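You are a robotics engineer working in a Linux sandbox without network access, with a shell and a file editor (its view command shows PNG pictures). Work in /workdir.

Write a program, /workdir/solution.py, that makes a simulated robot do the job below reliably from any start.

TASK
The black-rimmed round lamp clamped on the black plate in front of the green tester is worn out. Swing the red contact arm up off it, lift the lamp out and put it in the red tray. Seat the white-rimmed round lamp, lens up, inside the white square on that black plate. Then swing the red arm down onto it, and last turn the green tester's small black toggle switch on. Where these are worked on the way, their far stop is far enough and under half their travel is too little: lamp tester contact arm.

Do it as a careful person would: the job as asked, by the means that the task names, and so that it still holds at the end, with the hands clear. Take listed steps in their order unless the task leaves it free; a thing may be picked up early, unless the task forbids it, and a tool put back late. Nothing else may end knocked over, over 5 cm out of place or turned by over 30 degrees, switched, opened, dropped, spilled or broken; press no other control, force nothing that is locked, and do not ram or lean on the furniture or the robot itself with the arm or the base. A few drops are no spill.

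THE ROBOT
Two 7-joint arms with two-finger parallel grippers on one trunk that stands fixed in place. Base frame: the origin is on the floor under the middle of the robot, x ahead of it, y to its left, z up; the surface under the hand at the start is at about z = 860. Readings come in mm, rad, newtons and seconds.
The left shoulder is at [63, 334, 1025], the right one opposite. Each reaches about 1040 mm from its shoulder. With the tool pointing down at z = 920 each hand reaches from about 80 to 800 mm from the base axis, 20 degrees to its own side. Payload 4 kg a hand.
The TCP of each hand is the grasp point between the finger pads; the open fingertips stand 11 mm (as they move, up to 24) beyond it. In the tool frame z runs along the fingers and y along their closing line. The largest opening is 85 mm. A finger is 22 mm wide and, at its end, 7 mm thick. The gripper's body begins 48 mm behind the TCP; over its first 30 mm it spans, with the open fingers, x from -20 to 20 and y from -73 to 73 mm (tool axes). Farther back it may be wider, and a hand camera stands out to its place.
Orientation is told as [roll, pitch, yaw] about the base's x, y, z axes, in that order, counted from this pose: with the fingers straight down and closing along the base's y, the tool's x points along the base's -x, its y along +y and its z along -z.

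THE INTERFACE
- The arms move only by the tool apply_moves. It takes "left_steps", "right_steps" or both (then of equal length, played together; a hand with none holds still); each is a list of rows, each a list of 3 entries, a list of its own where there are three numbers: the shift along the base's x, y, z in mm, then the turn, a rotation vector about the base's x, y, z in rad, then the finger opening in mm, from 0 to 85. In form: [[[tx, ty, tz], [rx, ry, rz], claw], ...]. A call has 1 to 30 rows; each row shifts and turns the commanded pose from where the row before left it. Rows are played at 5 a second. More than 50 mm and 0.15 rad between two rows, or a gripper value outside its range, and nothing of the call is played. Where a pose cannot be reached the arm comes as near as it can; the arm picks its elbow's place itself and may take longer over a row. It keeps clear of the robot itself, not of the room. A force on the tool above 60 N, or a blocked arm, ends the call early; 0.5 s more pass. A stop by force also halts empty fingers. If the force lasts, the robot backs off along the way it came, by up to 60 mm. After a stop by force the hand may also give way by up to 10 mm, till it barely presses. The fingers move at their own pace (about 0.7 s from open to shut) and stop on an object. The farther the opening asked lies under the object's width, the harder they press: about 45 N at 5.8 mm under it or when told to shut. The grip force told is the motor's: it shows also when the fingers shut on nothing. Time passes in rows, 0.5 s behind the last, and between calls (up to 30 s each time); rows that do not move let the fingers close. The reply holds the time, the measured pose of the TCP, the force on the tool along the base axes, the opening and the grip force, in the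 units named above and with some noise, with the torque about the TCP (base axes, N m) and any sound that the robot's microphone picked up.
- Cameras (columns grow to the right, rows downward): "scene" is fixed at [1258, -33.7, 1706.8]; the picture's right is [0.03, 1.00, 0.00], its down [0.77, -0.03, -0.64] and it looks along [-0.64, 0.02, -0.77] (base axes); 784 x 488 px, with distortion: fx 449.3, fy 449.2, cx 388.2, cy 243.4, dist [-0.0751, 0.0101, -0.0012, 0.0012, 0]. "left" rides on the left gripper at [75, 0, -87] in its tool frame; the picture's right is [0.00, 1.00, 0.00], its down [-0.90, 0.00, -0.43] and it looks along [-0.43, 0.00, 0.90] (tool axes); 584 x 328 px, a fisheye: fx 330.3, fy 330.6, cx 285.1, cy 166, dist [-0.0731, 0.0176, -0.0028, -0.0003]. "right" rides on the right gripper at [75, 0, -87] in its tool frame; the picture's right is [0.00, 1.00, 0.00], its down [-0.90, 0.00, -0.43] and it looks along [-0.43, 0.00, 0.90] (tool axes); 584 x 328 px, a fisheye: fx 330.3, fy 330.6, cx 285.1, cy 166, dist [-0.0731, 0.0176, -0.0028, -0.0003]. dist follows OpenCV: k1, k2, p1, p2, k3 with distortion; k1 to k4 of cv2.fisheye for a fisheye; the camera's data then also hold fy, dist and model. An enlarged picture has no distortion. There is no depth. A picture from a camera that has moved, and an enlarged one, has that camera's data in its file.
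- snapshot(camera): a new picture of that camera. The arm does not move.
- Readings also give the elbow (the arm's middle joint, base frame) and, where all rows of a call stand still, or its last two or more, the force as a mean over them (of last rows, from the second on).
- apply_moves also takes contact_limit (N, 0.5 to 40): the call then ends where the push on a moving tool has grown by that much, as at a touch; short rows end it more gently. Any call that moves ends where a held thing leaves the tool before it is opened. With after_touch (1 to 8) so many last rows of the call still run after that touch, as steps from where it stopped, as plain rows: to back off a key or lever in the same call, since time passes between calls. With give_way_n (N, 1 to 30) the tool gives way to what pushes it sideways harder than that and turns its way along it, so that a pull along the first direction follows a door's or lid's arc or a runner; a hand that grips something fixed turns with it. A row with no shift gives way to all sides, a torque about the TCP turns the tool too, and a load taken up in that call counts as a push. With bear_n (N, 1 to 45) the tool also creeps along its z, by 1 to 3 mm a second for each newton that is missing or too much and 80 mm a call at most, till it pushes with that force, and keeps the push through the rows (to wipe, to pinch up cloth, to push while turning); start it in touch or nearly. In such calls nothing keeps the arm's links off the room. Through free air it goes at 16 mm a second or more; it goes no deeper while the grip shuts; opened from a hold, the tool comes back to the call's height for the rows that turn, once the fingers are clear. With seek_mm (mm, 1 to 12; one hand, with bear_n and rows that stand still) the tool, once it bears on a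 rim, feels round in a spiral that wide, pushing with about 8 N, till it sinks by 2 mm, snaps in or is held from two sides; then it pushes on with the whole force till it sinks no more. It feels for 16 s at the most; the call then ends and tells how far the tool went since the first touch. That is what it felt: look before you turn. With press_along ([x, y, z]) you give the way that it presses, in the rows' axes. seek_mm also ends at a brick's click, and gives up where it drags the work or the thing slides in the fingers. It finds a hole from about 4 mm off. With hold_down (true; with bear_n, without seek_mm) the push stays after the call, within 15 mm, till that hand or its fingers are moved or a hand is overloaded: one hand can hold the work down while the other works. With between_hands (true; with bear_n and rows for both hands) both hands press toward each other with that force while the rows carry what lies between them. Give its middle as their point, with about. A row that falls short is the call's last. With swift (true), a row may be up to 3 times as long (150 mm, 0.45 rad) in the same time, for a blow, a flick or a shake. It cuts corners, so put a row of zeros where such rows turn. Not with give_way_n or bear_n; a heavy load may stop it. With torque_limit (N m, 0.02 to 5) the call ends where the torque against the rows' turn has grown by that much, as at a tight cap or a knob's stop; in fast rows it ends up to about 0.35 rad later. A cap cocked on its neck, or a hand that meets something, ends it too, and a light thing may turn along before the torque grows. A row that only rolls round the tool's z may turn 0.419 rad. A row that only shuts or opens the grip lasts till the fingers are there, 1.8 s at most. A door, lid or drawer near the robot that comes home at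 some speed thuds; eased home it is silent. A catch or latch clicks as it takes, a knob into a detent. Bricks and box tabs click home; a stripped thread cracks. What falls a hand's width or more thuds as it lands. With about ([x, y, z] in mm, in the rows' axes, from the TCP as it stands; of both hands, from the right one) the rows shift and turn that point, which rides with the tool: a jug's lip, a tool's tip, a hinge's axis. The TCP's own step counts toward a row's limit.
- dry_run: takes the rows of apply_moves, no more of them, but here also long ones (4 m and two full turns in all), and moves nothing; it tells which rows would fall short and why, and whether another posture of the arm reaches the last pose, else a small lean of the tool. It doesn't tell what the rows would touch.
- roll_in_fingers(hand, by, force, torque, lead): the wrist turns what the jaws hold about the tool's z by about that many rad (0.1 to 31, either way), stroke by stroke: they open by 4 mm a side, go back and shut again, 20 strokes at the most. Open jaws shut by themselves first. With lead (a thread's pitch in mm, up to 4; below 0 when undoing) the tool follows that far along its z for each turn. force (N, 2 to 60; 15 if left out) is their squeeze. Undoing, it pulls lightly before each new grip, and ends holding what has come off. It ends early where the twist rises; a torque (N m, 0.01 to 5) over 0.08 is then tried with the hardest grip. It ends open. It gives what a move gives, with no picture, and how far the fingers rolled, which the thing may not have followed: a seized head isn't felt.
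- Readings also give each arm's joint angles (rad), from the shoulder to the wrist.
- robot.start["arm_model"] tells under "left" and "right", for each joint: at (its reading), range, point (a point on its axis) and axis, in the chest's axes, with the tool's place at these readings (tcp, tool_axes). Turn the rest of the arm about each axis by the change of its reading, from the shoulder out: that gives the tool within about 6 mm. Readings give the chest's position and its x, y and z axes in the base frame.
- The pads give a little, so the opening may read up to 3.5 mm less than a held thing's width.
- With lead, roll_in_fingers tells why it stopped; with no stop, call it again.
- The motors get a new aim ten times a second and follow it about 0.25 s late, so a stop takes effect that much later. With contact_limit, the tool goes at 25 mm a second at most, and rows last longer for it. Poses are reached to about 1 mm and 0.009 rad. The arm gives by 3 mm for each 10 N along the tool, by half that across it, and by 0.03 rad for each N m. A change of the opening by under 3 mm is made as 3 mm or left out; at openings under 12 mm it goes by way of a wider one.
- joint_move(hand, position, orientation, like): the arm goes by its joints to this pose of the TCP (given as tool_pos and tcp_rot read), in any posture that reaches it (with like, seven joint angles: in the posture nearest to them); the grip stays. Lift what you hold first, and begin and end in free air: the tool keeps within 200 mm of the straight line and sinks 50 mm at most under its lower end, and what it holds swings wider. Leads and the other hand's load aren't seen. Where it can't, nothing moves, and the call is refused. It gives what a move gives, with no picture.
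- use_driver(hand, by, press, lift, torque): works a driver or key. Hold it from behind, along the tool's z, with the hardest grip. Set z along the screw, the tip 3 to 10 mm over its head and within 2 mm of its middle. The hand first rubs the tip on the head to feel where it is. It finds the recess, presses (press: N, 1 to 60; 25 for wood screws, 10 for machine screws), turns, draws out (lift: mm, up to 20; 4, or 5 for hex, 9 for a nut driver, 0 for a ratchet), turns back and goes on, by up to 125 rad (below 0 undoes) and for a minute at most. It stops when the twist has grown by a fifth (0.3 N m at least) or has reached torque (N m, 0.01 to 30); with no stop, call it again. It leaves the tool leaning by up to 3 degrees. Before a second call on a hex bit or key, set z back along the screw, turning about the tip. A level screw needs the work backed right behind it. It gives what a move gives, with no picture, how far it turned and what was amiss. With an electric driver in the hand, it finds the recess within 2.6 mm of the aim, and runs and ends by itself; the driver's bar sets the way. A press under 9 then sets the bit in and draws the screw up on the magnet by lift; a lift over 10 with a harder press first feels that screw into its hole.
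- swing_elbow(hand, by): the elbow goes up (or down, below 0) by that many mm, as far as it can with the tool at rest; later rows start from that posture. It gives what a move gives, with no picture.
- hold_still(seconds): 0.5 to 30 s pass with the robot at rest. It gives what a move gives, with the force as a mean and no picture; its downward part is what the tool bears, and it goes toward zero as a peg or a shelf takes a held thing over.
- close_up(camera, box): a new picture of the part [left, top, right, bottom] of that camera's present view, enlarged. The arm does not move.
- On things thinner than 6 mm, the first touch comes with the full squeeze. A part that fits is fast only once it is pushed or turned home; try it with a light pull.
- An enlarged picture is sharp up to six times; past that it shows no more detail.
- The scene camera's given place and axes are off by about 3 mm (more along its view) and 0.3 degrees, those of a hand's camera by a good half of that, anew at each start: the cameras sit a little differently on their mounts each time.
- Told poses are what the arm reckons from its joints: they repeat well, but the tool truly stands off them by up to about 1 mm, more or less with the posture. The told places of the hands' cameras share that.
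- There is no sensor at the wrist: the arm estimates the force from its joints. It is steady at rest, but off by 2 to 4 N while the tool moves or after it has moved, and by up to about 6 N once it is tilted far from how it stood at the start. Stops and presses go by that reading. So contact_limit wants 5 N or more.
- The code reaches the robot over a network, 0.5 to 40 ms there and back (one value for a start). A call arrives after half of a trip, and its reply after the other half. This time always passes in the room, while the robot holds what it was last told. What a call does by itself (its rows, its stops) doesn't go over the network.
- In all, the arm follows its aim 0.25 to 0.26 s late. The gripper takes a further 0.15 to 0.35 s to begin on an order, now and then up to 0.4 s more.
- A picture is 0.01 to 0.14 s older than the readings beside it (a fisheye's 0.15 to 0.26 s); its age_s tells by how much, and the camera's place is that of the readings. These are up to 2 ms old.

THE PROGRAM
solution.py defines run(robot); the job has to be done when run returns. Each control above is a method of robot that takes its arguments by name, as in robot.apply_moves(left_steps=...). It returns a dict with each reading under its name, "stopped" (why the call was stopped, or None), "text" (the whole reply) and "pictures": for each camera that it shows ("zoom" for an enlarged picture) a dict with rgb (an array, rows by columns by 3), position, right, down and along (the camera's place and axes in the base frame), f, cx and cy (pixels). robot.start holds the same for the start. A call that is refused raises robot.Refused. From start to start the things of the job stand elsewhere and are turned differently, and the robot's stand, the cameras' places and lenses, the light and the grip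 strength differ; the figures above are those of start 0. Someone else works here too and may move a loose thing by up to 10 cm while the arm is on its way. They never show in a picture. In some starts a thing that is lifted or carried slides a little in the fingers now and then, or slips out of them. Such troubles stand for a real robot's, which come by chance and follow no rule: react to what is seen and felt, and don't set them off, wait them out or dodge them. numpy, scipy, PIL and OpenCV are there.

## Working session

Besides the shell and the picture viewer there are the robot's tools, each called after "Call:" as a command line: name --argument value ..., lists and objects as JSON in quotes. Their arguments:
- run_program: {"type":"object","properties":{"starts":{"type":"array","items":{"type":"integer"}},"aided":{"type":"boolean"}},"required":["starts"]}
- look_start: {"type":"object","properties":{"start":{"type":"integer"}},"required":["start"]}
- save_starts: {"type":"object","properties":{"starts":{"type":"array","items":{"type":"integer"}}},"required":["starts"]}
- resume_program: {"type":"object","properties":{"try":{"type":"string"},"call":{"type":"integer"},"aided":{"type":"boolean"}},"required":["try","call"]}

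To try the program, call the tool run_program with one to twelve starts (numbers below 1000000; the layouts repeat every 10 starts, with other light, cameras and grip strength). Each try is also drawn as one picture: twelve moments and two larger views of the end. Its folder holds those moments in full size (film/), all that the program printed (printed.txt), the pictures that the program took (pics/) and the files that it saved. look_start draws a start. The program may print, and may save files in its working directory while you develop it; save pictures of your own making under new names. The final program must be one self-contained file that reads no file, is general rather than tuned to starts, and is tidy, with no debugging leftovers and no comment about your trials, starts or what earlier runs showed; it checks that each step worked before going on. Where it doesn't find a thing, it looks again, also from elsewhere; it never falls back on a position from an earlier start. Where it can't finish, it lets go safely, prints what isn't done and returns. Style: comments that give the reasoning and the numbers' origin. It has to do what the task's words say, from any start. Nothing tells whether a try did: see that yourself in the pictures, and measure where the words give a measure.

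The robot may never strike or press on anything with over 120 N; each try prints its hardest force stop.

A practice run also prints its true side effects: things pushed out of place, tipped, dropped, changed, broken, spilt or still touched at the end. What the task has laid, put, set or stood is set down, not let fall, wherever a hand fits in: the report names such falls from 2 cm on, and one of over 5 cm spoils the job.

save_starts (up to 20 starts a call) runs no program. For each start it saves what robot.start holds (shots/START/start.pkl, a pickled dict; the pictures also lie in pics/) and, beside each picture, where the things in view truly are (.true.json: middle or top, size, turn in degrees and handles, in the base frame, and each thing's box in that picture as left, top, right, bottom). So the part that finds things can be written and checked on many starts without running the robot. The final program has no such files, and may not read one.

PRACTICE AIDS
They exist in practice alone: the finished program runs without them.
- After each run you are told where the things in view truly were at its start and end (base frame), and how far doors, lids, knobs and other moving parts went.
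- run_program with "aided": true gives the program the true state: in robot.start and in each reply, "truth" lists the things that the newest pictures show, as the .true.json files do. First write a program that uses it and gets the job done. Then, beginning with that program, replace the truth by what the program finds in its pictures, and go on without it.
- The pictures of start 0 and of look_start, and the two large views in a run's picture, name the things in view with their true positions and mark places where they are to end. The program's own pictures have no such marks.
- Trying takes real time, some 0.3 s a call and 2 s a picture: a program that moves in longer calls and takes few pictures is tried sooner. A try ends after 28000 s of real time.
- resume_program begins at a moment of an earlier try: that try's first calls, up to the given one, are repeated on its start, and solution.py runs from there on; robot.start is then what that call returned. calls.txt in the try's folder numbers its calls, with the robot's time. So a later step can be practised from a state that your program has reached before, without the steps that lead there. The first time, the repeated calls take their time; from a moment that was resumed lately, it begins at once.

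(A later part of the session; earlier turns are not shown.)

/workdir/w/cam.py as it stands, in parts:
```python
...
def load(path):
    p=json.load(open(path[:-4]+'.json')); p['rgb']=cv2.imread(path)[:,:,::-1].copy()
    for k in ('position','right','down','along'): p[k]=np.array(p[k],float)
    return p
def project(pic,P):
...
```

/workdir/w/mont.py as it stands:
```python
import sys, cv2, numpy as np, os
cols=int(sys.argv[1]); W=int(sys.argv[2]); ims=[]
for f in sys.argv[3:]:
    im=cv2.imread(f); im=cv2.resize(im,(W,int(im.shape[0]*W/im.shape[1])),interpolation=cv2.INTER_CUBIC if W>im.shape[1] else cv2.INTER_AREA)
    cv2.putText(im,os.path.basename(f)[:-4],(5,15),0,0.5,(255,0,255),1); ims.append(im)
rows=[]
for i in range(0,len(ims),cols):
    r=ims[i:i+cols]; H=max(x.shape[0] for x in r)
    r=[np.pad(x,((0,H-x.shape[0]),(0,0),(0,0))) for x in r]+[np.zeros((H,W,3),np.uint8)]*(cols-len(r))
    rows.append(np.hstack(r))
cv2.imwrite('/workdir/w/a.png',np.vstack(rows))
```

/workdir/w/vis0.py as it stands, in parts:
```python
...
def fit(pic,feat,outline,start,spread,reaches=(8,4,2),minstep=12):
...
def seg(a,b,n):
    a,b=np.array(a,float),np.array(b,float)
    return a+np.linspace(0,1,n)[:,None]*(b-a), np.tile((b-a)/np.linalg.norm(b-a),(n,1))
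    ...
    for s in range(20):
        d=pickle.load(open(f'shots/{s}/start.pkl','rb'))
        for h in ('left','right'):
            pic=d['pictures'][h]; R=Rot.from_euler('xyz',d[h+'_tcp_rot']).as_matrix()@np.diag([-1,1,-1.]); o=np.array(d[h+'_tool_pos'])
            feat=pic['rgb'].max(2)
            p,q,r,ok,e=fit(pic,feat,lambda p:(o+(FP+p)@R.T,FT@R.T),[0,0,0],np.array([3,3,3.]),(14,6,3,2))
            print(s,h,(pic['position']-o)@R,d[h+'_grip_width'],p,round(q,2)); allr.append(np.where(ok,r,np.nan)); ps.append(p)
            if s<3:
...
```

View /workdir/w/a.png

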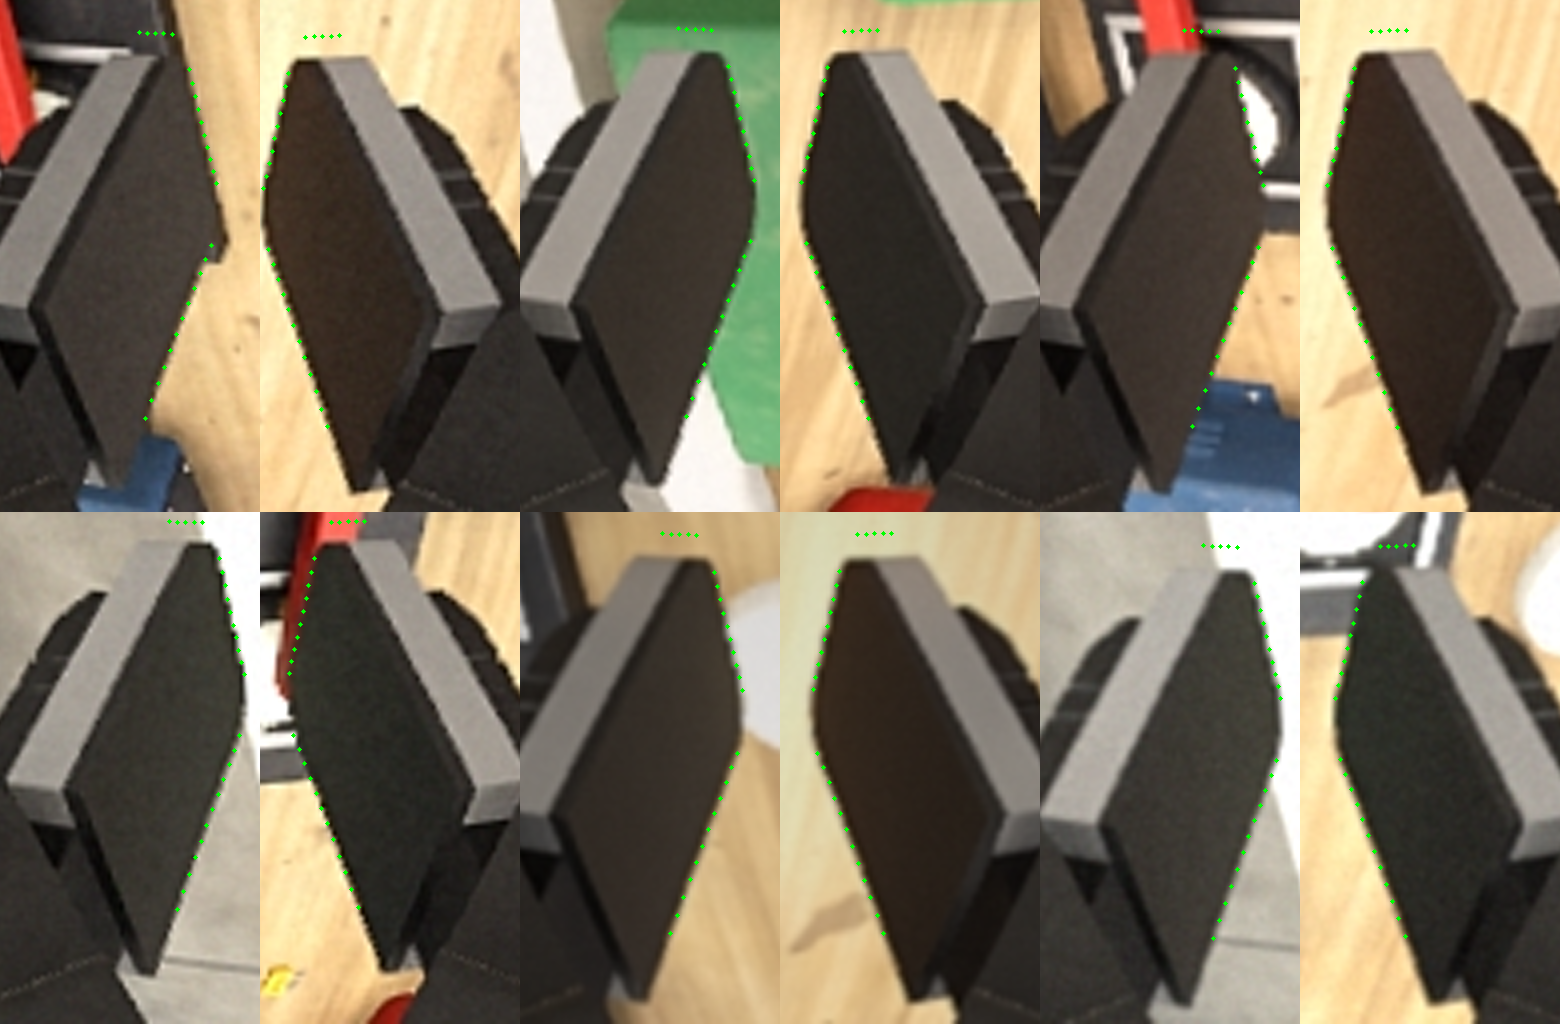

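```bash
cd /workdir; cat > w/vis1.py <<'EOF'
from vis0 import *
def edges(c):
    P=[];T=[]
    for s in (1,-1):
        for a,b,n in [((c[0],42.5,-18),(c[0],42.5,6),12),((-6,42.5,c[1]),(6,42.5,c[1]),10),((c[2],44,c[1]),(c[2],48,c[1]),6),((11,c[3],-22),(11,c[3],0),10)]:
            p,t=seg(np.array(a)*[1,s,1],np.array(b)*[1,s,1],n); P.append(p); T.append(t*s)
    return np.vstack(P),np.vstack(T)
c=np.array([-9.8,10.7,8.0,44.0])
data=[]
for s in range(20):
    d=pickle.load(open(f'shots/{s}/start.pkl','rb'))
    for h in ('left','right'):
        data.append((d['pictures'][h],Rot.from_euler('xyz',d[h+'_tcp_rot']).as_matrix()@np.diag([-1,1,-1.]),np.array(d[h+'_tool_pos'])))
for it in range(3):
    FP,FT=edges(c); out=[]
    for pic,R,o in data:
        out.append(fit(pic,pic['rgb'].max(2),lambda p:(o+(FP+p)@R.T,FT@R.T),[0,0,0],np.array([3,3,3.]),(14,6,3,2)))
    ps=np.array([x[0] for x in out]); print(c,ps.mean(0),ps.std(0),np.sort([x[1] for x in out])[:20])
    print(np.nanmedian([np.where(x[3],x[2],np.nan) for x in out],0)[:38])
    def res(x):
        c=x[:4]; pp=x[4:].reshape(-1,3); FP,FT=edges(c); r=[]
        for (pic,R,o),f,p in zip(data,out,pp):
            uv=project(pic,o+(FP+p)@R.T); t=project(pic,o+(FP+p+.5*FT)@R.T)-uv; t/=np.linalg.norm(t,axis=1,keepdims=True)
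            r.append(((uv-f[4])*np.stack([-t[:,1],t[:,0]],1)).sum(1)[f[3]])
        return np.concatenate(r+[pp.mean(0)*30])
    c=least_squares(res,np.r_[c,ps.ravel()],loss='soft_l1',f_scale=.5,max_nfev=10).x[:4]
EOF
cd w && ln -sfn ../shots shots && ln -sfn ../runs runs && python3 vis1.py
```

```text
[-9.8 10.7  8.  44. ] [-0.   -0.22  0.19] [1.36 0.92 1.76] [0.43 0.49 0.51 0.51 0.53 0.54 0.55 0.55 0.55 0.57 0.58 0.58 0.58 0.58 0.58 0.58 0.58 0.58 0.58 0.58]
[-0.    0.02  0.03  0.03 -0.04  0.02  0.03  0.04  0.03  0.05  0.05 -0.15 -0.06  0.05  0.09  0.05  0.07  0.   -0.03  0.06 -0.02  0.09  0.67  0.58  0.9   0.65 -0.08  1.08   nan   nan   nan   nan   nan
   nan   nan   nan   nan   nan]
[-9.8  10.83  8.62 43.23] [ 0.08 -0.22  0.08] [1.36 0.92 1.7 ] [0.51 0.55 0.55 0.58 0.58 0.58 0.58 0.58 0.58 0.58 0.58 0.59 0.59 0.59 0.59 0.59 0.59 0.59 0.61 0.61]
[ 0.12  0.03  0.08  0.12  0.08  0.1   0.06  0.11  0.07  0.06  0.06  0.05 -0.19 -0.08 -0.09 -0.1  -0.1  -0.11 -0.09 -0.05 -0.12 -0.13  1.56  1.49  1.4   1.38  1.56  1.9    nan   nan   nan   nan   nan
   nan   nan   nan   nan   nan]
[-9.8  10.75  9.51 43.06] [ 0.03 -0.22  0.  ] [1.35 0.93 1.72] [0.59 0.62 0.64 0.64 0.66 0.66 0.66 0.66 0.67 0.67 0.68 0.68 0.7  0.7  0.7  0.7  0.7  0.7  0.7  0.7 ]
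[-0.01  0.01 -0.01 -0.   -0.01 -0.   -0.01 -0.   -0.01 -0.   -0.   -0.01 -0.05 -0.01  0.   -0.    0.01 -0.   -0.01 -0.   -0.   -0.    0.05  0.06 -0.04  0.    0.36  0.42   nan   nan   nan   nan   nan
   nan   nan   nan   nan   nan]/workdir/w/vis1.py:19: RuntimeWarning: All-NaN slice encountered
  print(np.nanmedian([np.where(x[3],x[2],np.nan) for x in out],0)[:38])
```

```bash
cd /workdir/w; sed -i 's/((11,c\[3\],-22),(11,c\[3\],0),10)/((9.5,c[3],0),(9.5,c[3],-22),10)/; s/\[-9.8,10.7,8.0,44.0\]/[-9.8,10.75,9.5,44.0]/; s/range(3)/range(2)/' vis1.py; python3 vis1.py 2>/dev/null; cd ..; python3 w/mont.py 2 700 runs/006_start2/pics/004_right.png runs/006_start2/pics/019_right.png runs/004_start0/pics/062_left.png runs/003_start0/pics/004_right.png
```

```text
[-9.8  10.75  9.5  44.  ] [ 0.16 -0.22 -0.  ] [1.29 0.93 1.72] [0.58 0.59 0.59 0.61 0.62 0.63 0.64 0.64 0.64 0.64 0.64 0.66 0.66 0.67 0.67 0.68 0.68 0.68 0.7  0.7 ]
[-0.01 -0.01  0.   -0.   -0.    0.01 -0.01 -0.01 -0.01 -0.   -0.01 -0.01 -0.05 -0.    0.01  0.    0.01  0.01  0.    0.01  0.   -0.01  0.09  0.1  -0.01  0.01  0.45  0.37 -0.01 -0.14 -0.02 -0.02 -0.15
 -0.02 -0.15 -0.15 -0.16 -0.16]
[-9.68 10.7   9.75 44.07] [-0.   -0.22 -0.01] [1.28 0.93 1.72] [0.59 0.59 0.61 0.61 0.62 0.63 0.64 0.64 0.64 0.64 0.66 0.66 0.66 0.66 0.68 0.68 0.68 0.7  0.7  0.7 ]
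[-0.04 -0.   -0.01 -0.01 -0.   -0.   -0.02 -0.01 -0.01  0.   -0.01 -0.01 -0.04  0.01  0.03  0.01  0.04  0.05  0.01  0.05  0.06  0.02  0.03  0.   -0.18 -0.05  0.27  0.24 -0.   -0.   -0.13 -0.13 -0.13
 -0.14 -0.14 -0.14 -0.02 -0.15]
```

View /workdir/w/a.png

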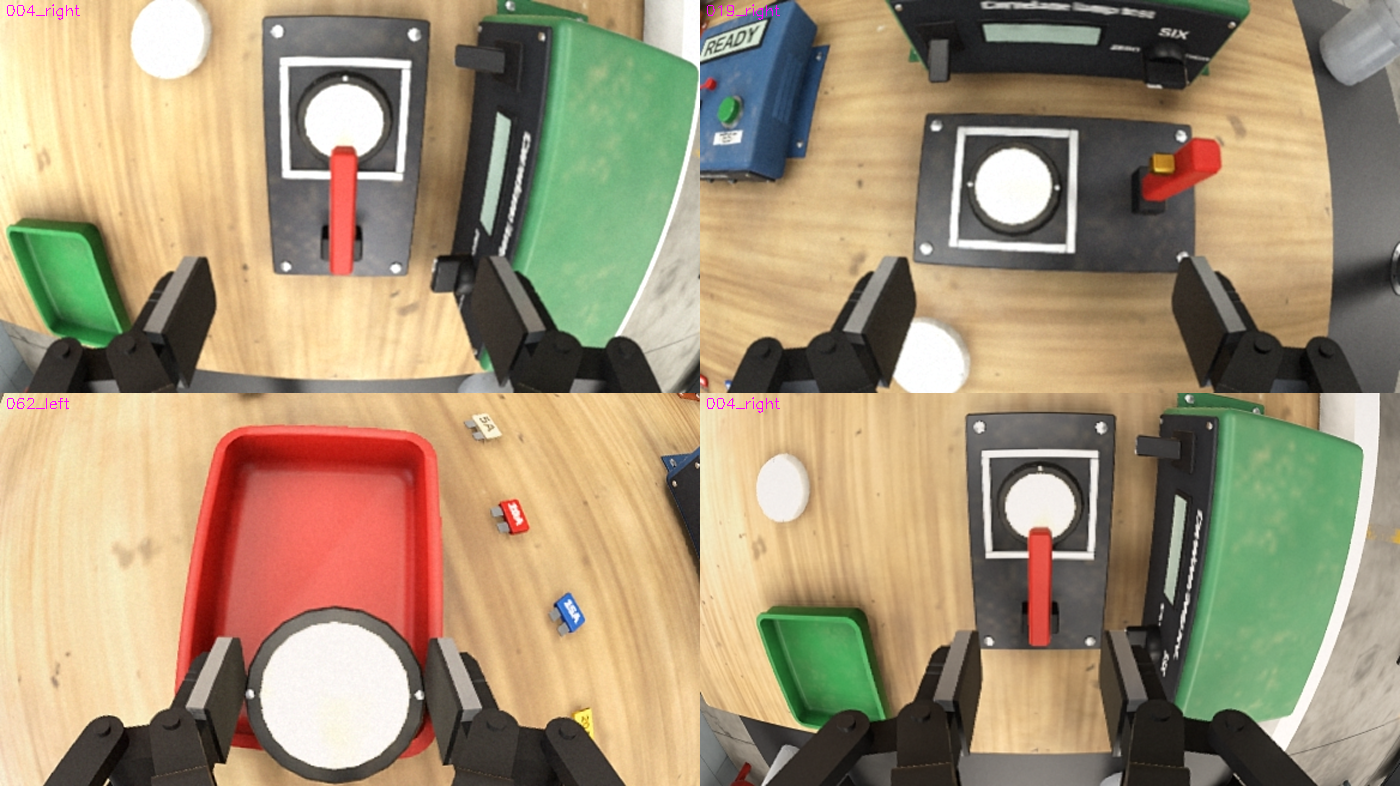

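```bash
cd /workdir; cat > w/p1.py <<'EOF'
"""Swaps the worn lamp on the green tester's plate for the new one and switches the tester on.

The scene camera tells roughly where things are; the hand cameras then fit each thing's outline.
The hand on the tester's side works the contact arm and the toggle. The other hand moves the lamps,
leaning 40 degrees: so it passes beside the raised arm and reaches a tray that is too far away for
an upright tool. Lengths are mm, angles rad, forces N.
"""
from collections import namedtuple

import cv2
import numpy as np
from scipy.optimize import least_squares
from scipy.spatial.transform import Rotation

deg = np.radians
UP = np.array([0.0, 0.0, 1.0])

BENCH_Z = 860.0                           # about, as the task tells; measured once the plate is found
SEARCH_AREA = (200, -650, 1200, 650)      # x and y limits of what the hands can reach

# The sizes of the things, measured in pictures and by touch. The plate's frame has its origin on
# the plate in the middle of the white square, x from the hinge toward it and y away from the tester.
PLATE = (-130.0, -55.0, 70.0, 55.0)
PLATE_HEIGHT = 18.0
SQUARE_INNER, SQUARE_OUTER, SQUARE_HEIGHT = 36.0, 42.0, 6.0     # half widths; it is a raised fence
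HINGE = np.array([-90.0, 0.0, 32.0])
BAR = ((-2.0, 80.0), (-8.0, 8.0), (-6.0, 6.0))                  # along, across, thick; from the hinge
ARM_DOWN, ARM_UP = deg(2), deg(90)                              # its stops, above the level
TOGGLE_PIVOT = np.array([50.0, -90.0, 52.0])
TOGGLE_OFF, TOGGLE_ON = deg(-25), deg(25)                       # its stops, above the level
LAMP_RADIUS, LENS_RADIUS, LAMP_HEIGHT = 33.0, 25.7, 11.0
LAMP_SHOULDER = 7.5                                             # above this the rim is rounded off
TRAY_OUTER, TRAY_INNER = np.array([73.0, 53.0]), np.array([66.0, 46.0])     # half sizes at the rim
TRAY_HEIGHT, TRAY_FLOOR = 30.0, 4.0

Lamp = namedtuple("Lamp", "name worn")
WORN, NEW = Lamp("black-rimmed lamp", True), Lamp("white-rimmed lamp", False)


class Unfinished(Exception):
    """The job cannot go on."""


class Slipped(Exception):
    """The lamp has left the fingers."""


# ---------------------------------------------------------------------------------------- geometry

def wrap(angle):
    return (angle + np.pi) % (2 * np.pi) - np.pi


def level(heading):
    """The level unit vector of a heading."""
    return np.array([np.cos(heading), np.sin(heading), 0.0])


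def tool_axes(heading, lean=0.0):
    """Tool axes (columns): the camera stands out toward `heading` and the fingers lean that way.

    So the camera is on the upper side and the fingers close level, across the heading.
    """
    x = np.cos(lean) * level(heading) + np.sin(lean) * UP
    z = np.sin(lean) * level(heading) - np.cos(lean) * UP
    return np.column_stack([x, np.cross(z, x), z])


class Frame:
    """The place and heading of a thing that stands level."""

    def __init__(self, x, y, z, yaw):
        self.origin, self.yaw = np.array([x, y, z], float), yaw
        self.axes = np.column_stack([level(yaw), level(yaw + np.pi / 2), UP])

    def to_base(self, points):
        return self.origin + np.asarray(points, float) @ self.axes.T

    def from_base(self, points):
        return (np.asarray(points, float) - self.origin) @ self.axes


def edge(start, end, count):
    """Points along a straight edge, and its direction at each."""
    start, end = np.array(start, float), np.array(end, float)
    way = (end - start) / np.linalg.norm(end - start)
    return np.linspace(start, end, count), np.tile(way, (count, 1))


def join(edges):
    return np.vstack([e[0] for e in edges]), np.vstack([e[1] for e in edges])


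def rectangle(half_x, half_y, corner, count):
    """The four sides, short of the corners, running clockwise as seen from above."""
    x, y = half_x - corner, half_y - corner
    return join([edge((half_x, y, 0), (half_x, -y, 0), count),
                 edge((x, -half_y, 0), (-x, -half_y, 0), count),
                 edge((-half_x, -y, 0), (-half_x, y, 0), count),
                 edge((-x, half_y, 0), (x, half_y, 0), count)])


def circle(radius, count=72):
    """A circle, running clockwise as seen from above."""
    out = np.array([level(a) for a in np.arange(count) * 2 * np.pi / count])
    return radius * out, np.cross(out, UP)


def silhouette(outline, eye, foot, top):
    """Lifts a wall's outline to where it is seen against its background.

    That is its foot where the wall faces the eye and its top where it faces away.
    """
    points, ways = outline
    faces_eye = np.sum((eye - points) * np.cross(UP, ways), axis=1) > 0
    return points + np.outer(np.where(faces_eye, foot, top), UP), ways


# ------------------------------------------------------------------------------------------ vision

class View:
    """One picture with its camera, and the colour measures that tell the things apart."""

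    def __init__(self, picture, shift=0.0):
        self.camera = picture
        self.eye = np.array(picture["position"], float) + shift
        self.axes = np.column_stack([picture[k] for k in ("right", "down", "along")])
        self.rgb = picture["rgb"].astype(np.float32)
        r, g, b = np.moveaxis(self.rgb, 2, 0)
        self.bright = self.rgb.max(axis=2)
        self.pale = self.rgb.min(axis=2)                  # white, but not the yellowish wood
        self.white = 2 * self.pale - self.bright          # the same, more so for white in shade
        # Green is under 0.4 of red on the tray and the arm, and over 0.7 of it on the wood.
        self.red = 255 * np.clip((0.75 - (np.maximum(g, b) + 12) / (r + 1)) / 0.4, 0, 1)

    def project(self, points):
        """Pixels of base points, by OpenCV's lens models; far outside for those out of view."""
        local = (np.asarray(points, float) - self.eye) @ self.axes
        depth = np.maximum(local[..., 2], 1e-3)
        x, y = local[..., 0] / depth, local[..., 1] / depth
        r2, k = x * x + y * y, self.camera["dist"]
        if self.camera.get("model") == "fisheye":
            r = np.sqrt(r2) + 1e-9
            t = np.arctan(r)
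            scale = t / r * np.polyval([k[3], k[2], k[1], k[0], 1], t * t)
            x, y = x * scale, y * scale
        else:
            q = np.minimum(r2, 2.0)       # beyond the picture's corner the polynomial folds back
            scale = np.polyval([k[4], k[1], k[0], 1], q)
            x, y = (x * scale + 2 * k[2] * x * y + k[3] * (q + 2 * x * x),
                    y * scale + 2 * k[3] * x * y + k[2] * (q + 2 * y * y))
        pixels = np.stack([self.camera["cx"] + self.camera["f"] * x,
                           self.camera["cy"] + self.camera["fy"] * y], axis=-1)
        return np.where(local[..., 2:] > 1, np.clip(pixels, -1e4, 1e4), -1e4)

    @staticmethod
    def sample(image, pixels, outside=0.0):
        u, v = np.moveaxis(pixels.astype(np.float32), -1, 0)
        return cv2.remap(image, u, v, cv2.INTER_LINEAR, borderValue=float(outside))

    def match(self, image, z, area, pattern, size, yaws=(0.0,), count=3):
        """The best places (x, y, yaw) of a pattern in the image as seen from above on the plane z.

        pattern(x, y) gives the expected shade, or NaN where it doesn't matter, within +-size.
        Normalised correlation makes the score independent of light and colour cast.
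        """
        cell = 2.0
        x, y = np.meshgrid(np.arange(area[0], area[2], cell), np.arange(area[1], area[3], cell))
        pixels = self.project(np.stack([x, y, np.full_like(x, z)], axis=-1))
        top = self.sample(image, pixels, np.median(image))
        px, py = np.meshgrid(*[np.arange(-size, size + 1, cell)] * 2)
        best, best_yaw = np.full(top.shape, -1.0), np.zeros(top.shape)
        for yaw in yaws:
            c, s = np.cos(yaw), np.sin(yaw)
            shade = pattern(c * px + s * py, c * py - s * px)
            weight = (np.isfinite(shade) / np.isfinite(shade).sum()).astype(np.float32)
            kernel = np.nan_to_num((shade - np.nanmean(shade)) / np.nanstd(shade)) * weight
            variance = cv2.filter2D(top * top, -1, weight) - cv2.filter2D(top, -1, weight) ** 2
            # 15 grey levels of added spread keep faint grain from scoring.
            score = cv2.filter2D(top, -1, kernel.astype(np.float32)) / np.sqrt(abs(variance) + 15 ** 2)
            best_yaw[score > best] = yaw
            best = np.maximum(best, score)
        places = []
        for _ in range(count):
            at = np.unravel_index(best.argmax(), best.shape)
            if best[at] < 0.35:
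                break
            places.append((x[at], y[at], best_yaw[at]))
            best[np.hypot(x - x[at], y - y[at]) < 30] = -1
        return places

    def fit(self, image, outline, start, spread, reach):
        """Moves an outline onto the image's edges, looking up to `reach` pixels to each side.

        outline(values) gives points and directions, with the lighter side to the right of them in
        the picture. `spread` is how well the start values are known. Returns the values and the
        share of the outline that lies within a pixel or so of an edge.
        """
        image = cv2.GaussianBlur(image, (0, 0), 0.8)
        start, spread = np.array(start, float), np.array(spread, float)
        values = start
        for span in (reach, reach / 2, min(reach / 2, 3), 2):
            points, ways = outline(values)
            pixels = self.project(points)
            along = self.project(points + 0.5 * ways) - pixels
            along /= np.linalg.norm(along, axis=1, keepdims=True) + 1e-9
            darker = np.column_stack([along[:, 1], -along[:, 0]])
            steps = np.arange(-span - 1, span + 1.1, 0.25)
            lines = pixels[:, None] + steps[None, :, None] * darker[:, None]
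            profile = sum(self.sample(image, lines + k * along[:, None], np.nan) for k in (-1, 0, 1)) / 3
            fall = np.nan_to_num(profile[:, :-8] - profile[:, 8:])      # over two pixels
            at = fall.argmax(axis=1)
            found = (fall.max(axis=1) > 12) & (at > 0) & (at < fall.shape[1] - 1)
            edges = pixels + steps[4:-4][at, None] * darker

            def misses(v):
                return np.sum((self.project(outline(v)[0]) - edges) * darker, axis=1)[found]

            values = least_squares(lambda v: np.r_[misses(v), (v - start) / spread], values,
                                   loss="cauchy", f_scale=span / 4, x_scale=spread).x
        return values, np.sum(abs(misses(values)) < 1.2) / len(points)

    def pixels_across(self, length, place):
        """How many pixels a length covers at that place."""
        return length * self.camera["f"] / np.linalg.norm(place - self.eye)


def around(place, radius):
    return place[0] - radius, place[1] - radius, place[0] + radius, place[1] + radius


def camera_error(view, tcp, axes):
    """By how much a hand camera stands off its told place (tool axes), or None.

    The wide open pads are 85 mm apart and end 11 mm beyond the TCP; wherever they seem to be
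    instead is the camera's error. With their rounded corners they look 19.4 mm wide, not 22.
    """
    edges = []
    for side in (1, -1):
        for start, end, count in (((-9.7, 42.5, 6), (-9.7, 42.5, -18), 12),
                                  ((6, 42.5, 10.7), (-6, 42.5, 10.7), 10),
                                  ((9.7, 48, 10.7), (9.7, 44, 10.7), 6)):
            points, ways = edge(start, end, count)
            edges.append((points * [1, side, 1], -ways * [side, 1, side] * -1))
    points, ways = join(edges)
    seen, share = view.fit(view.bright, lambda v: (tcp + (points + v) @ axes.T, ways @ axes.T),
                           [0, 0, 0], [3, 3, 3], 14)
    return -seen if share > 0.6 else None


def fit_plate(view, guess, reach=5.0):
    """The plate's frame from both sides of the white square, or None if it isn't near the guess."""
    eye = guess.from_base(view.eye)
    inner = rectangle(SQUARE_INNER, SQUARE_INNER, 3, 12)
    points, ways = join([silhouette(rectangle(SQUARE_OUTER, SQUARE_OUTER, 3, 12), eye, 0, SQUARE_HEIGHT),
                         silhouette((inner[0], -inner[1]), eye, 0, SQUARE_HEIGHT)])

    def outline(v):
        frame = Frame(*v)
        return frame.to_base(points), ways @ frame.axes.T

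    values, share = view.fit(view.bright, outline, [*guess.origin, guess.yaw], [10, 10, 4, 0.1],
                             max(3.0, view.pixels_across(reach, guess.origin)))
    return Frame(*values) if share > 0.5 else None


def find_plate(view, area=SEARCH_AREA):
    """Looks for a dark plate with a white square on the lighter bench."""
    def pattern(x, y):
        off_plate = np.maximum(np.maximum(PLATE[0] - x, x - PLATE[2]), abs(y) - PLATE[3])
        ring = np.maximum(abs(x), abs(y))
        shade = np.where(off_plate > 0, 0.6, 1.0 * ((ring > SQUARE_INNER) & (ring <= SQUARE_OUTER)))
        lamp_or_arm = (np.hypot(x, y) < LAMP_RADIUS) | ((abs(y) < 12) & (x < 0) & (x > -100))
        return np.where((off_plate > 14) | lamp_or_arm, np.nan, shade)

    z = BENCH_Z + PLATE_HEIGHT
    for x, y, yaw in view.match(view.pale, z + 3, area, pattern, 160, deg(np.arange(0, 360, 5))):
        plate = fit_plate(view, Frame(x, y, z, yaw))
        if plate is None:
            continue
        # The tester's green top, 110 mm above the plate and behind its panel, confirms the side.
        top = plate.to_base([[(u, v, 110) for u in range(-80, 60, 20) for v in (-105, -120, -135)]])
        r, g, b = np.median(view.sample(view.rgb, view.project(top))[0], axis=0)
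        if g > 1.1 * max(r, b):
            return plate
    return None


def arm_angle(view, plate):
    """The angle at which the red bar's outline covers the picture's red best, or None."""
    corners = np.array([(a, b, c) for a in BAR[0] for b in BAR[1] for c in BAR[2]])
    red, overlap = view.red / 255, {}
    for angle in deg(np.arange(-4, 97)):
        turned = Rotation.from_rotvec([0, -angle, 0]).apply(corners)
        hull = cv2.convexHull(view.project(plate.to_base(HINGE + turned)).astype(np.float32))
        mask = np.zeros(red.shape, np.uint8)
        cv2.fillConvexPoly(mask, np.round(hull * 16).astype(np.int32), 255, cv2.LINE_AA, 4)
        overlap[angle] = mask / 255
    swept = cv2.dilate(sum(overlap.values()), np.ones((9, 9))) > 0
    scores = {a: np.minimum(m, red)[swept].sum() / (np.maximum(m, red)[swept].sum() + 1)
              for a, m in overlap.items()}
    angle = max(scores, key=scores.get)
    return angle if scores[angle] > 0.45 else None


def fit_lamp(view, lamp, guess, reach=5.0):
    """The middle of a lamp's underside, or None if it isn't near the guess.

    The worn lamp shows best by its lens in the black rim, the new one by its whole outline.
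    Their known diameter gives the height.
    """
    if lamp.worn:
        image, (points, ways) = view.pale, circle(LENS_RADIUS)
        points = points + LAMP_HEIGHT * UP
    else:
        image = view.white
        points, ways = silhouette(circle(LAMP_RADIUS), view.eye - guess, 1, LAMP_SHOULDER)
    foot, share = view.fit(image, lambda v: (v + points, ways), guess, [10, 10, 5],
                           max(3.0, view.pixels_across(reach, guess)))
    middle, rim = (np.median(view.sample(view.pale, view.project(foot + circle(r)[0] + 10 * UP)[None]))
                   for r in (12, 28.5))
    right_rim = (rim < 0.6 * middle) == lamp.worn
    return foot if share > 0.45 and right_rim and middle > np.median(view.pale) else None


def find_lamp(view, lamp, z, area=SEARCH_AREA):
    """Looks for a white disc, of the lens's size in a black rim or of the whole lamp's size."""
    inside, outside = (LENS_RADIUS, LAMP_RADIUS) if lamp.worn else (LAMP_RADIUS, 48)

    def pattern(x, y):
        return np.where(np.hypot(x, y) > outside, np.nan, 1.0 * (np.hypot(x, y) < inside))

    image = view.pale if lamp.worn else view.white
    for x, y, _ in view.match(image, z + LAMP_SHOULDER, area, pattern, 48, count=5):
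        foot = fit_lamp(view, lamp, np.array([x, y, z]))
        if foot is not None:
            return foot
    return None


def fit_tray(view, guess, reach=8.0):
    """The red tray's frame (origin on the bench), or None if it isn't near the guess."""
    # The rim overhangs by 3 mm, so low down a wall only shows from well outside.
    points, ways = rectangle(*TRAY_OUTER, 16, 20)
    points, ways = silhouette((points, ways), guess.from_base(view.eye), TRAY_HEIGHT - 4, TRAY_HEIGHT)

    def outline(v):
        frame = Frame(v[0], v[1], guess.origin[2], v[2])
        return frame.to_base(points), ways @ frame.axes.T

    values, share = view.fit(view.red, outline, [*guess.origin[:2], guess.yaw], [15, 15, 0.2],
                             max(3.0, view.pixels_across(reach, guess.origin)))
    return Frame(values[0], values[1], guess.origin[2], values[2]) if share > 0.3 else None


def find_tray(view, z, area=SEARCH_AREA):
    """Looks for a red rectangle of the tray's size."""
    def pattern(x, y):
        outside = np.maximum(abs(x) - TRAY_OUTER[0], abs(y) - TRAY_OUTER[1])
        return np.where(outside > 20, np.nan, 1.0 * (outside < 0))

    for x, y, yaw in view.match(view.red, z + TRAY_HEIGHT, area, pattern, 120, deg(np.arange(0, 180, 5))):
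        tray = fit_tray(view, Frame(x, y, z, yaw))
        if tray is not None:
            return tray
    return None
EOF
sed -i 's/-ways \* \[side, 1, side\] \* -1/ways * [side, 1, side]/' w/p1.py
cat > w/t1.py <<'EOF'
import sys, pickle, json, time; sys.path.insert(0,'/workdir/w')
import importlib; import p1 as S; import numpy as np
from scipy.spatial.transform import Rotation as Rot
np.set_printoptions(precision=1,suppress=True,linewidth=200)
log=[]
of=S.View.fit
def fit(self,*a):
    v,s=of(self,*a); log.append(round(s,2)); return v,s
S.View.fit=fit
def truth(s):
    T={}
    for c in ['scene','left','right']:
        for t in json.load(open(f'/workdir/shots/{s}/pics/000_{c}.true.json'))['things']:
            n=t['name']
            if n=='puck lamp': n='worn' if t['centre'][2]>875 else 'new'
            T[n]=t
    return T
if __name__=='__main__':
  for s in map(int,sys.argv[1:]):
    d=pickle.load(open(f'/workdir/shots/{s}/start.pkl','rb')); T=truth(s)
    v=S.View(d['pictures']['scene']); t0=time.time(); out=[s]
    p=S.find_plate(v); out+=['P',None if p is None else np.r_[p.origin-T['lamp tester nest']['top'],np.degrees(S.wrap(p.yaw))],log[:]]; log.clear()
    for k,l in (('new',S.NEW),('worn',S.WORN)):
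        f=S.find_lamp(v,l,860.); out+=[k,None if f is None else f+[0,0,5.5]-T[k]['centre'],log[:]]; log.clear()
    y=S.find_tray(v,860.); out+=['T',None if y is None else np.r_[y.origin[:2]-T['reject tray']['centre'][:2],(np.degrees(y.yaw)-T['reject tray']['yaw']+90)%180-90],log[:]]; log.clear()
    for h in ('left','right'):
        R=Rot.from_euler('xyz',d[h+'_tcp_rot']).as_matrix()@np.diag([-1,1,-1.])
        S.camera_error(S.View(d['pictures'][h]),np.array(d[h+'_tool_pos']),R)
    print(*[str(o).replace('np.float64','') for o in out],*map(float,log),round(time.time()-t0,1)); log.clear()
EOF
python3 w/t1.py $(seq 0 19)
```

```text
0 P None [(0.95), (0.2), (0.24)] new [-13.3   0.9 -12.5] [(1.0)] worn [-16.4  -5.2 -16.8] [(1.0)] T [ 0.4 -1.5  0.7] [(1.0)] 0.88 0.95 4.0
1 P [-15.9   4.5  -0.4 179.8] [(0.21), (0.9)] new [-20.9   5.2  -7.4] [(0.93)] worn [-36.5   0.3 -17.3] [(0.96)] T [ 0.2  2.6 -0. ] [(0.72)] 0.88 0.88 3.8
2 P [-2.3 -4.1  0.1  2.4] [(0.64)] new [ -9.    4.9 -15.6] [(0.96)] worn [-13.2   3.5 -18.6] [(0.97)] T [  0.4 -17.   -0.1] [(0.71)] 1.0 0.88 3.5
3 P [-2.5 -0.6 -0.4 90. ] [(0.95)] new [-11.4  -4.7 -19.5] [(1.0)] worn [-11.6 -10.9 -16.9] [(1.0)] T [3.2 3.2 0.4] [(0.75)] 0.95 0.95 3.6
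4 P [ 4.6 -1.2 -1.4 -0.4] [(0.75)] new [ -3.3   6.4 -23. ] [(0.86)] worn [ -3.8   2.5 -17.9] [(0.9)] T [ 7.4 -3.9  0.4] [(0.76)] 1.0 0.96 3.7
5 P [-1.   0.1  0.7  0. ] [(0.96)] new [-10.1  -4.  -26.7] [(1.0)] worn [ -8.   -8.1 -17.1] [(0.97)] T [ 2.4  1.6 -0.1] [(1.0)] 0.89 0.98 3.7
6 P [-9.2 -3.1 -0.8 90. ] [(0.2), (0.92)] new [-21.3  -3.3 -13.5] [(1.0)] worn [-28.  -10.1 -18.8] [(1.0)] T [ 0.9  1.5 -0.2] [(0.74)] 0.96 0.95 3.7
7 P [  -4.6   -2.    -0.3 -180. ] [(0.14), (0.84)] new [-25.8   0.5 -25.6] [(1.0)] worn [-22.8  -6.5 -20.6] [(1.0)] T [10.1  1.6  0.6] [(0.72)] 0.82 0.95 3.7
8 P [-6.1 -2.  -0.3 90. ] [(0.23), (0.38), (0.94)] new [-13.8  -4.9 -14.8] [(1.0)] worn [-15.6  -9.5 -16.2] [(1.0)] T [-1.1  1.  -0.1] [(0.98)] 1.0 0.98 3.7
9 P [ -2.1   4.   -1.3 179.9] [(0.85)] new [-11.    6.7  -9. ] [(0.92)] worn [-22.8   5.4 -18.6] [(0.99)] T [ 2.2  2.5 -0. ] [(0.75)] 1.0 0.84 3.9
10 P [-0.7 -4.2 -2.5 90.5] [(0.23), (0.83)] new [-10.4  -2.8  -9.6] [(1.0)] worn [-22.6 -11.4 -19.4] [(0.92)] T [11.  -4.2  0.8] [(0.72)] 1.0 0.95 4.1
11 P [-1.7  1.7 -0.9 89.8] [(0.22), (0.0), (0.93)] new [-15.6   1.4 -17.6] [(0.9)] worn [-16.   -3.7 -16.6] [(1.0)] T [5.2 3.5 0.3] [(0.76)] 0.88 0.96 4.1
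12 P None [(0.12), (0.0), (0.03)] new [ -6.9   3.4 -18.9] [(0.97)] worn [-12.7   3.  -23.9] [(1.0)] T [  6.2 -21.1   0.2] [(0.71)] 0.93 0.98 4.4
13 P [ 3.7 -0.9 -0.6 -0.1] [(0.94)] new [ -4.5 -10.1 -31.1] [(1.0)] worn [ -2.8 -12.3 -19.7] [(0.93)] T [ 5.5 -0.9 -0.5] [(1.0)] 0.95 0.95 3.8
14 P [ -5.2 -11.1   0.3  89.5] [(0.96)] new [-14.7 -18.8 -19.2] [(1.0)] worn [-15.4 -21.9 -17.4] [(1.0)] T [ 1.6 -3.1  0.4] [(0.75)] 1.0 0.89 4.7
15 P [-7.1 -2.  -0.4 90.1] [(0.05), (0.96)] new [-17.   -7.2 -23.9] [(1.0)] worn [-16.5 -11.3 -18.6] [(1.0)] T [-2.   0.8  0. ] [(1.0)] 1.0 0.95 5.0
16 P None [(0.76), (0.19), (0.22)] new [ -8.7  14.5 -27.6] [(1.0)] worn [-12.   9. -27.] [(0.9)] T [ 5.5 -1.  -0.7] [(0.75)] 0.88 0.91 5.0
17 P [-3.7 -8.2 -0.6 90.1] [(0.95)] new [-11.9  -8.5 -24.5] [(1.0)] worn [-10.6 -14.5 -17.1] [(0.94)] T [-2.  -6.2  0.5] [(1.0)] 0.95 0.96 5.1
18 P [-5.2  2.1 -0.3 -0.2] [(0.95)] new [-12.4  -6.8 -23.3] [(1.0)] worn [-12.1  -8.5 -19.6] [(0.93)] T [-5.3  2.9  0. ] [(1.0)] 0.98 0.95 4.8
19 P [ -10.4   -2.7    0.  -179.8] [(0.11), (0.91)] new [-24.9   0.4 -14.9] [(0.99)] worn [-27.3  -4.6 -17.1] [(1.0)] T [ 3.4 -3.3 -0.3] [(0.72)] 1.0 0.89 4.2
```

```bash
cd /workdir; cat > w/m.py <<'EOF'
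import sys; sys.path.insert(0,'w')
from t1 import *
import cv2
om=S.View.match
def m(self,*a,**k):
    r=om(self,*a,**k); print(np.array(r)*[1,1,57.3]); return r
S.View.match=m
of=cv2.filter2D; ims=[]
def f(a,d,k):
    if len(ims)<3: ims.append((a,k))
    return of(a,d,k)
cv2.filter2D=f
for s in (0,3):
    d=pickle.load(open(f'shots/{s}/start.pkl','rb')); v=S.View(d['pictures']['scene']); S.find_plate(v)
top,k=ims[2]
o=top.copy(); o[:161,:161]=128+k/abs(k).max()*127
cv2.imwrite('w/a.png',o)
EOF
python3 w/m.py
```

```text
[[ 586. -178.  180.]
 [ 978.   74.  340.]
 [ 404.   62.  180.]]
[[ 538.  -76.   90.]
 [ 704.  174.  210.]
 [1054. -152.   90.]][ WARN:0@6.383] global loadsave.cpp:1063 imwrite_ Unsupported depth image for selected encoder is fallbacked to CV_8U.
```

View /workdir/w/a.png

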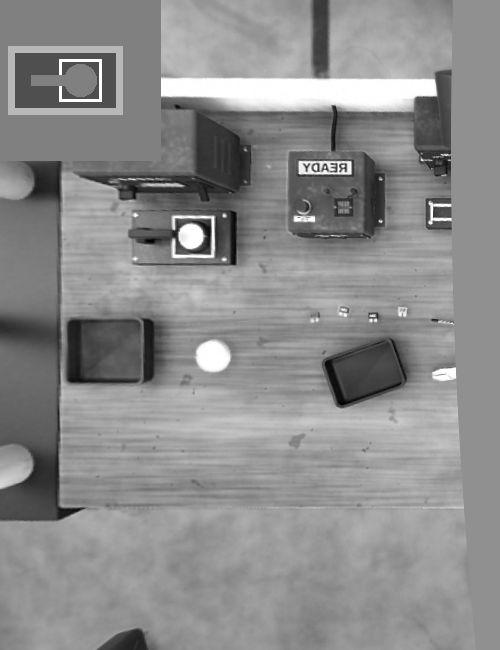

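```bash
cd /workdir; python3 - <<'EOF'
s=open('w/p1.py').read()
a=s.index('def find_plate'); b=s.index('def arm_angle')
s=s[:a]+'''def find_plate(view, area=SEARCH_AREA):
    """Looks for a white square on black; the red arm then tells which way it is turned."""
    def pattern(x, y):
        ring = np.maximum(abs(x), abs(y))
        ignored = (ring > PLATE[3]) | (np.hypot(x, y) < LAMP_RADIUS)
        return np.where(ignored, np.nan, 1.0 * ((ring > SQUARE_INNER) & (ring <= SQUARE_OUTER)))

    z = BENCH_Z + PLATE_HEIGHT
    for x, y, yaw in view.match(view.pale, z + SQUARE_HEIGHT, area, pattern, 80, deg(np.arange(0, 90, 5))):
        square = fit_plate(view, Frame(x, y, z, yaw))
        if square is None:
            continue
        for quarter in range(4):
            plate = Frame(*square.origin, wrap(square.yaw + quarter * np.pi / 2))
            if arm_angle(view, plate, deg(6)) is not None:
                return plate
    return None


'''+s[b:]
s=s.replace("def arm_angle(view, plate):","def arm_angle(view, plate, step=deg(1)):").replace("deg(np.arange(-4, 97))","np.arange(deg(-4), deg(97), step)")
s=s.replace("""        start, spread = np.array(start, float), np.array(spread, float)
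""","""        # One more unknown: blur and glare shift all edges alike, by a few tenths of a pixel.
        start, spread = np.r_[start, 0.0], np.r_[spread, 0.3]
""")
s=s.replace("points, ways = outline(values)\n","points, ways = outline(values[:-1])\n")
s=s.replace("return np.sum((self.project(outline(v)[0]) - edges) * darker, axis=1)[found]","return np.sum((self.project(outline(v[:-1])[0]) - edges) * darker, axis=1)[found] + v[-1]")
s=s.replace("return values, np.sum(abs","return values[:-1], np.sum(abs")
open('w/p1.py','w').write(s)
s=open('w/t1.py').read()
s=s.replace("S.find_lamp(v,l,860.)","S.find_lamp(v,l,878. if l.worn else 860.)").replace("log.append(round(s,2))","log.append(round(float(s),2))")
open('w/t1.py','w').write(s)
EOF
python3 w/t1.py $(seq 0 19)
cat > w/t2.py <<'EOF'
from t1 import *
from cam import load
import cv2
def tool(pic):
    z=0.43*(-pic['down'])*0; M=np.column_stack([pic['right'],pic['down'],pic['along']])
    c,s=0.9029,0.4299
    return M@np.array([[0,-c,-s],[1,0,0],[0,-s,c]]).T
for s,files in ((0,['003_start0/004_right','003_start0/020_right','003_start0/025_left','003_start0/031_left','006_start0/004_right','006_start0/019_right','006_start0/025_left','006_start0/035_left','006_start0/037_left','004_start0/062_left','004_start0/064_left','004_start0/059_left']),(2,['006_start2/004_right','006_start2/019_right'])):
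    d=pickle.load(open(f'/workdir/shots/{s}/start.pkl','rb')); T=truth(s); err={}
    for h in ('left','right'):
        R=Rot.from_euler('xyz',d[h+'_tcp_rot']).as_matrix()@np.diag([-1,1,-1.])
        err[h]=S.camera_error(S.View(d['pictures'][h]),np.array(d[h+'_tool_pos']),R)
    print(err); log.clear()
    for f in files:
        pic=load('/workdir/runs/'+f.replace('/','/pics/')+'.png'); v=S.View(pic,tool(pic)@err[f.split('_')[-1]])
        N=np.array(T['lamp tester nest']['top']); out=[f]
        p=S.fit_plate(v,S.Frame(*(N+[2,-2,1]),0.02),5)
        if p is not None:
            a=S.arm_angle(v,p); out+=['P',np.r_[p.origin-N,np.degrees(p.yaw)],a and round(np.degrees(a)),log[:]]
        log.clear()
        for k,l in (('new',S.NEW),('worn',S.WORN)):
            c=np.array(T[k]['centre'])-[0,0,5.5]
            g=S.find_lamp(v,l,c[2],S.around(c,150))
            if g is not None: out+=[k,g-c,log[:]]
            log.clear()
        y=S.find_tray(v,860.); 
        if y is not None: out+=['T',np.r_[y.origin[:2]-T['reject tray']['centre'][:2],(np.degrees(y.yaw)-T['reject tray']['yaw']+90)%180-90],log[:]]
        log.clear(); print(*out)
EOF
cd w; python3 t2.py
```

```text
0 P [-3.4 -2.4  0.8  0.1] [0.96] new [-3.5 -0.6  0.3] [1.0] worn [-2.9 -2.3 -0.4] [1.0] T [ 0.1 -1.5  0.6] [1.0] 0.86 0.95 2.7
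1 P [-14.2   5.    1.5  -0.2] [0.96] new [-12.3   5.6  -0.1] [0.93] worn [-15.5   4.8  -1.7] [0.96] T [ 0.7  2.5 -0. ] [0.74] 0.88 0.89 3.1
2 P [-0.6 -5.5  3.7 -0.1] [0.96] new [-1.1 -4.1  0.2] [0.99] worn [-2.  -4.3 -0.2] [0.99] T [  0.4 -17.5  -0.1] [0.71] 1.0 0.88 3.0
3 P [0.5 1.7 3.8 0.4] [0.95] new [-0.3  1.6  0.2] [1.0] worn [-0.8 -0.2 -0.1] [1.0] T [2.1 2.4 0.6] [0.99] 0.95 0.95 3.0
4 P [ 4.5 -1.4  0.2 -0.2] [0.95] new [ 6.1 -1.7  0.2] [0.9] worn [ 5.  -1.6  0. ] [0.9] T [ 6.5 -5.4 -0.1] [0.99] 1.0 0.96 3.0
5 P [-0.7  0.5  1.6 -0.2] [0.96] new [0.9 2.4 0.4] [1.0] worn [-0.3  0.4 -0.1] [0.97] T [ 2.4  1.6 -0.1] [1.0] 0.89 0.98 3.1
6 P [-8.2 -2.4  0.6  0. ] [0.95] new [-7.3 -1.5  0.2] [1.0] worn [-7.8 -2.3 -1. ] [1.0] T [ 1.2  1.7 -0.3] [0.74] 0.96 0.93 2.6
7 P [-2.7 -1.7  0.1 -0. ] [0.96] new [-0.9 -1.3  0.3] [1.0] worn [-1.5 -1.6 -0.7] [1.0] T [11.2  1.9  0.3] [0.72] 0.84 0.95 2.5
8 P [-4.4 -1.1  1.5  0.2] [0.95] new [-4.4 -0.1  0.2] [1.0] worn [-4.2 -1.5 -0.5] [1.0] T [-1.3  1.  -0.1] [1.0] 1.0 1.0 2.8
9 P [-1.7  3.8  0.1  0.2] [0.97] new [0.3 3.9 0.2] [0.92] worn [ 0.4  3.6 -0.7] [0.97] T [ 1.7  2.7 -0. ] [0.75] 1.0 0.84 2.8
10 P [ 0.7 -3.3 -0.2 -0. ] [0.96] new [ 1.7 -2.1 -0.1] [1.0] worn [ 2.  -2.9 -1.2] [0.9] T [11.2 -4.3  0.8] [0.74] 1.0 0.95 2.9
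11 P [-0.5  2.3  0.5  0.1] [0.95] new [0.1 4.2 0.3] [0.92] worn [ 0.3  2.3 -0.8] [1.0] T [4.5 3.7 0.2] [1.0] 0.88 0.96 2.8
12 P [ 2.8 -4.6 -3.9  0.2] [0.95] new [ 6.6 -7.2  0.1] [0.97] worn [ 6.4 -6.3 -0.6] [1.0] T [  6.3 -21.4   0.3] [0.71] 0.93 0.98 2.9
13 P [ 4.  -0.7  0.3 -0.2] [0.93] new [5.7 0.3 0.3] [1.0] worn [ 4.8 -0.2  0.1] [0.94] T [ 5.4 -0.9 -0.4] [1.0] 0.95 0.95 2.7
14 P [ 0.1 -6.5  8.1 -0.1] [0.95] new [-3.1 -8.9  0.3] [1.0] worn [ -4.2 -11.   -0.4] [1.0] T [ 0.6 -5.1  0.7] [1.0] 1.0 0.89 2.5
15 P [-6.1 -1.   1.6  0.1] [0.97] new [-4.7  0.7  0.3] [1.0] worn [-6.  -1.3 -0.2] [1.0] T [-2.1  0.8  0.1] [1.0] 1.0 0.93 2.4
16 P [ 1.9  5.1 -0.1 -0.3] [0.97] new [4.4 4.5 0.3] [1.0] worn [2.7 4.9 0.2] [0.92] T [ 5.4 -0.7 -0.8] [0.75] 0.89 0.91 2.8
17 P [-3.2 -7.7  0.7  0.2] [0.95] new [-2.1 -6.5  0.4] [1.0] worn [-2.4 -7.4 -0.2] [0.94] T [-2.  -6.2  0.5] [1.0] 0.95 0.96 2.8
18 P [-5.1  2.2 -0.1 -0. ] [0.94] new [-4.4  3.   0.4] [1.0] worn [-4.   2.6 -0.2] [0.94] T [-5.3  2.9 -0.1] [1.0] 0.98 0.96 3.1
19 P [-10.3  -2.6   0.6   0.2] [0.97] new [-8.6 -0.9  0.4] [0.99] worn [-8.9 -2.2 -0.7] [1.0] T [ 3.9 -3.5 -0.3] [0.74] 1.0 0.89 3.0
{'left': array([ 1. ,  2.5, -0.1]), 'right': array([ 0.2,  0.1, -0.5])}
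003_start0/004_right P [-1.2  1.6  1.9  0. ] 7 [0.92] new [-1.   5.2 -4.6] [1.0] worn [-3.   1.6 -7.3] [0.9]
003_start0/020_right new [-0.9  1.8 -1.9] [0.6]
003_start0/025_left P [ 2.7 -6.2  4.6 -0.4] 91 [0.74] worn [  2.8 -10.   -1.4] [1.0]
003_start0/031_left P [ 1.1 -0.1  2.9  0.3] 87 [0.67] worn [ 1.2 -2.2 -4.2] [1.0]
006_start0/004_right P [-2.3  3.   2.9 -0. ] 6 [0.94] new [-2.8  6.5 -2.4] [1.0] worn [-4.2  3.  -5.4] [0.9]
006_start0/019_right P [-1.4  0.8  2.5  0.2] 89 [0.99] worn [-0.7 -0.8 -5.1] [1.0]
006_start0/025_left worn [ 1.1 -4.3 -3.5] [1.0]
006_start0/035_left T [ 1.  -2.7  0.4] [0.72]
006_start0/037_left
004_start0/062_left T [ 0.3 -0.1  0.7] [0.7]
004_start0/064_left
004_start0/059_left new [-25.8 -99.6   1. ] [1.0] worn [ -0.7 138.9  18.2] [1.0]
{'left': array([-1.1,  0.2,  2.5]), 'right': array([ 1.8, -1. ,  0.9])}
006_start2/004_right P [ 5.2  0.9  2.6 -1.3] 5 [0.92] new [ 8.3  1.6 -4.4] [0.82] worn [ 3.8  0.9 -4.3] [0.9]
006_start2/019_right P [ 1.  -1.6  3.  -0.7] 89 [1.0] new [ 3.8 -1.  -4.8] [0.53] worn [ 1.6 -3.  -4.7] [1.0]
```

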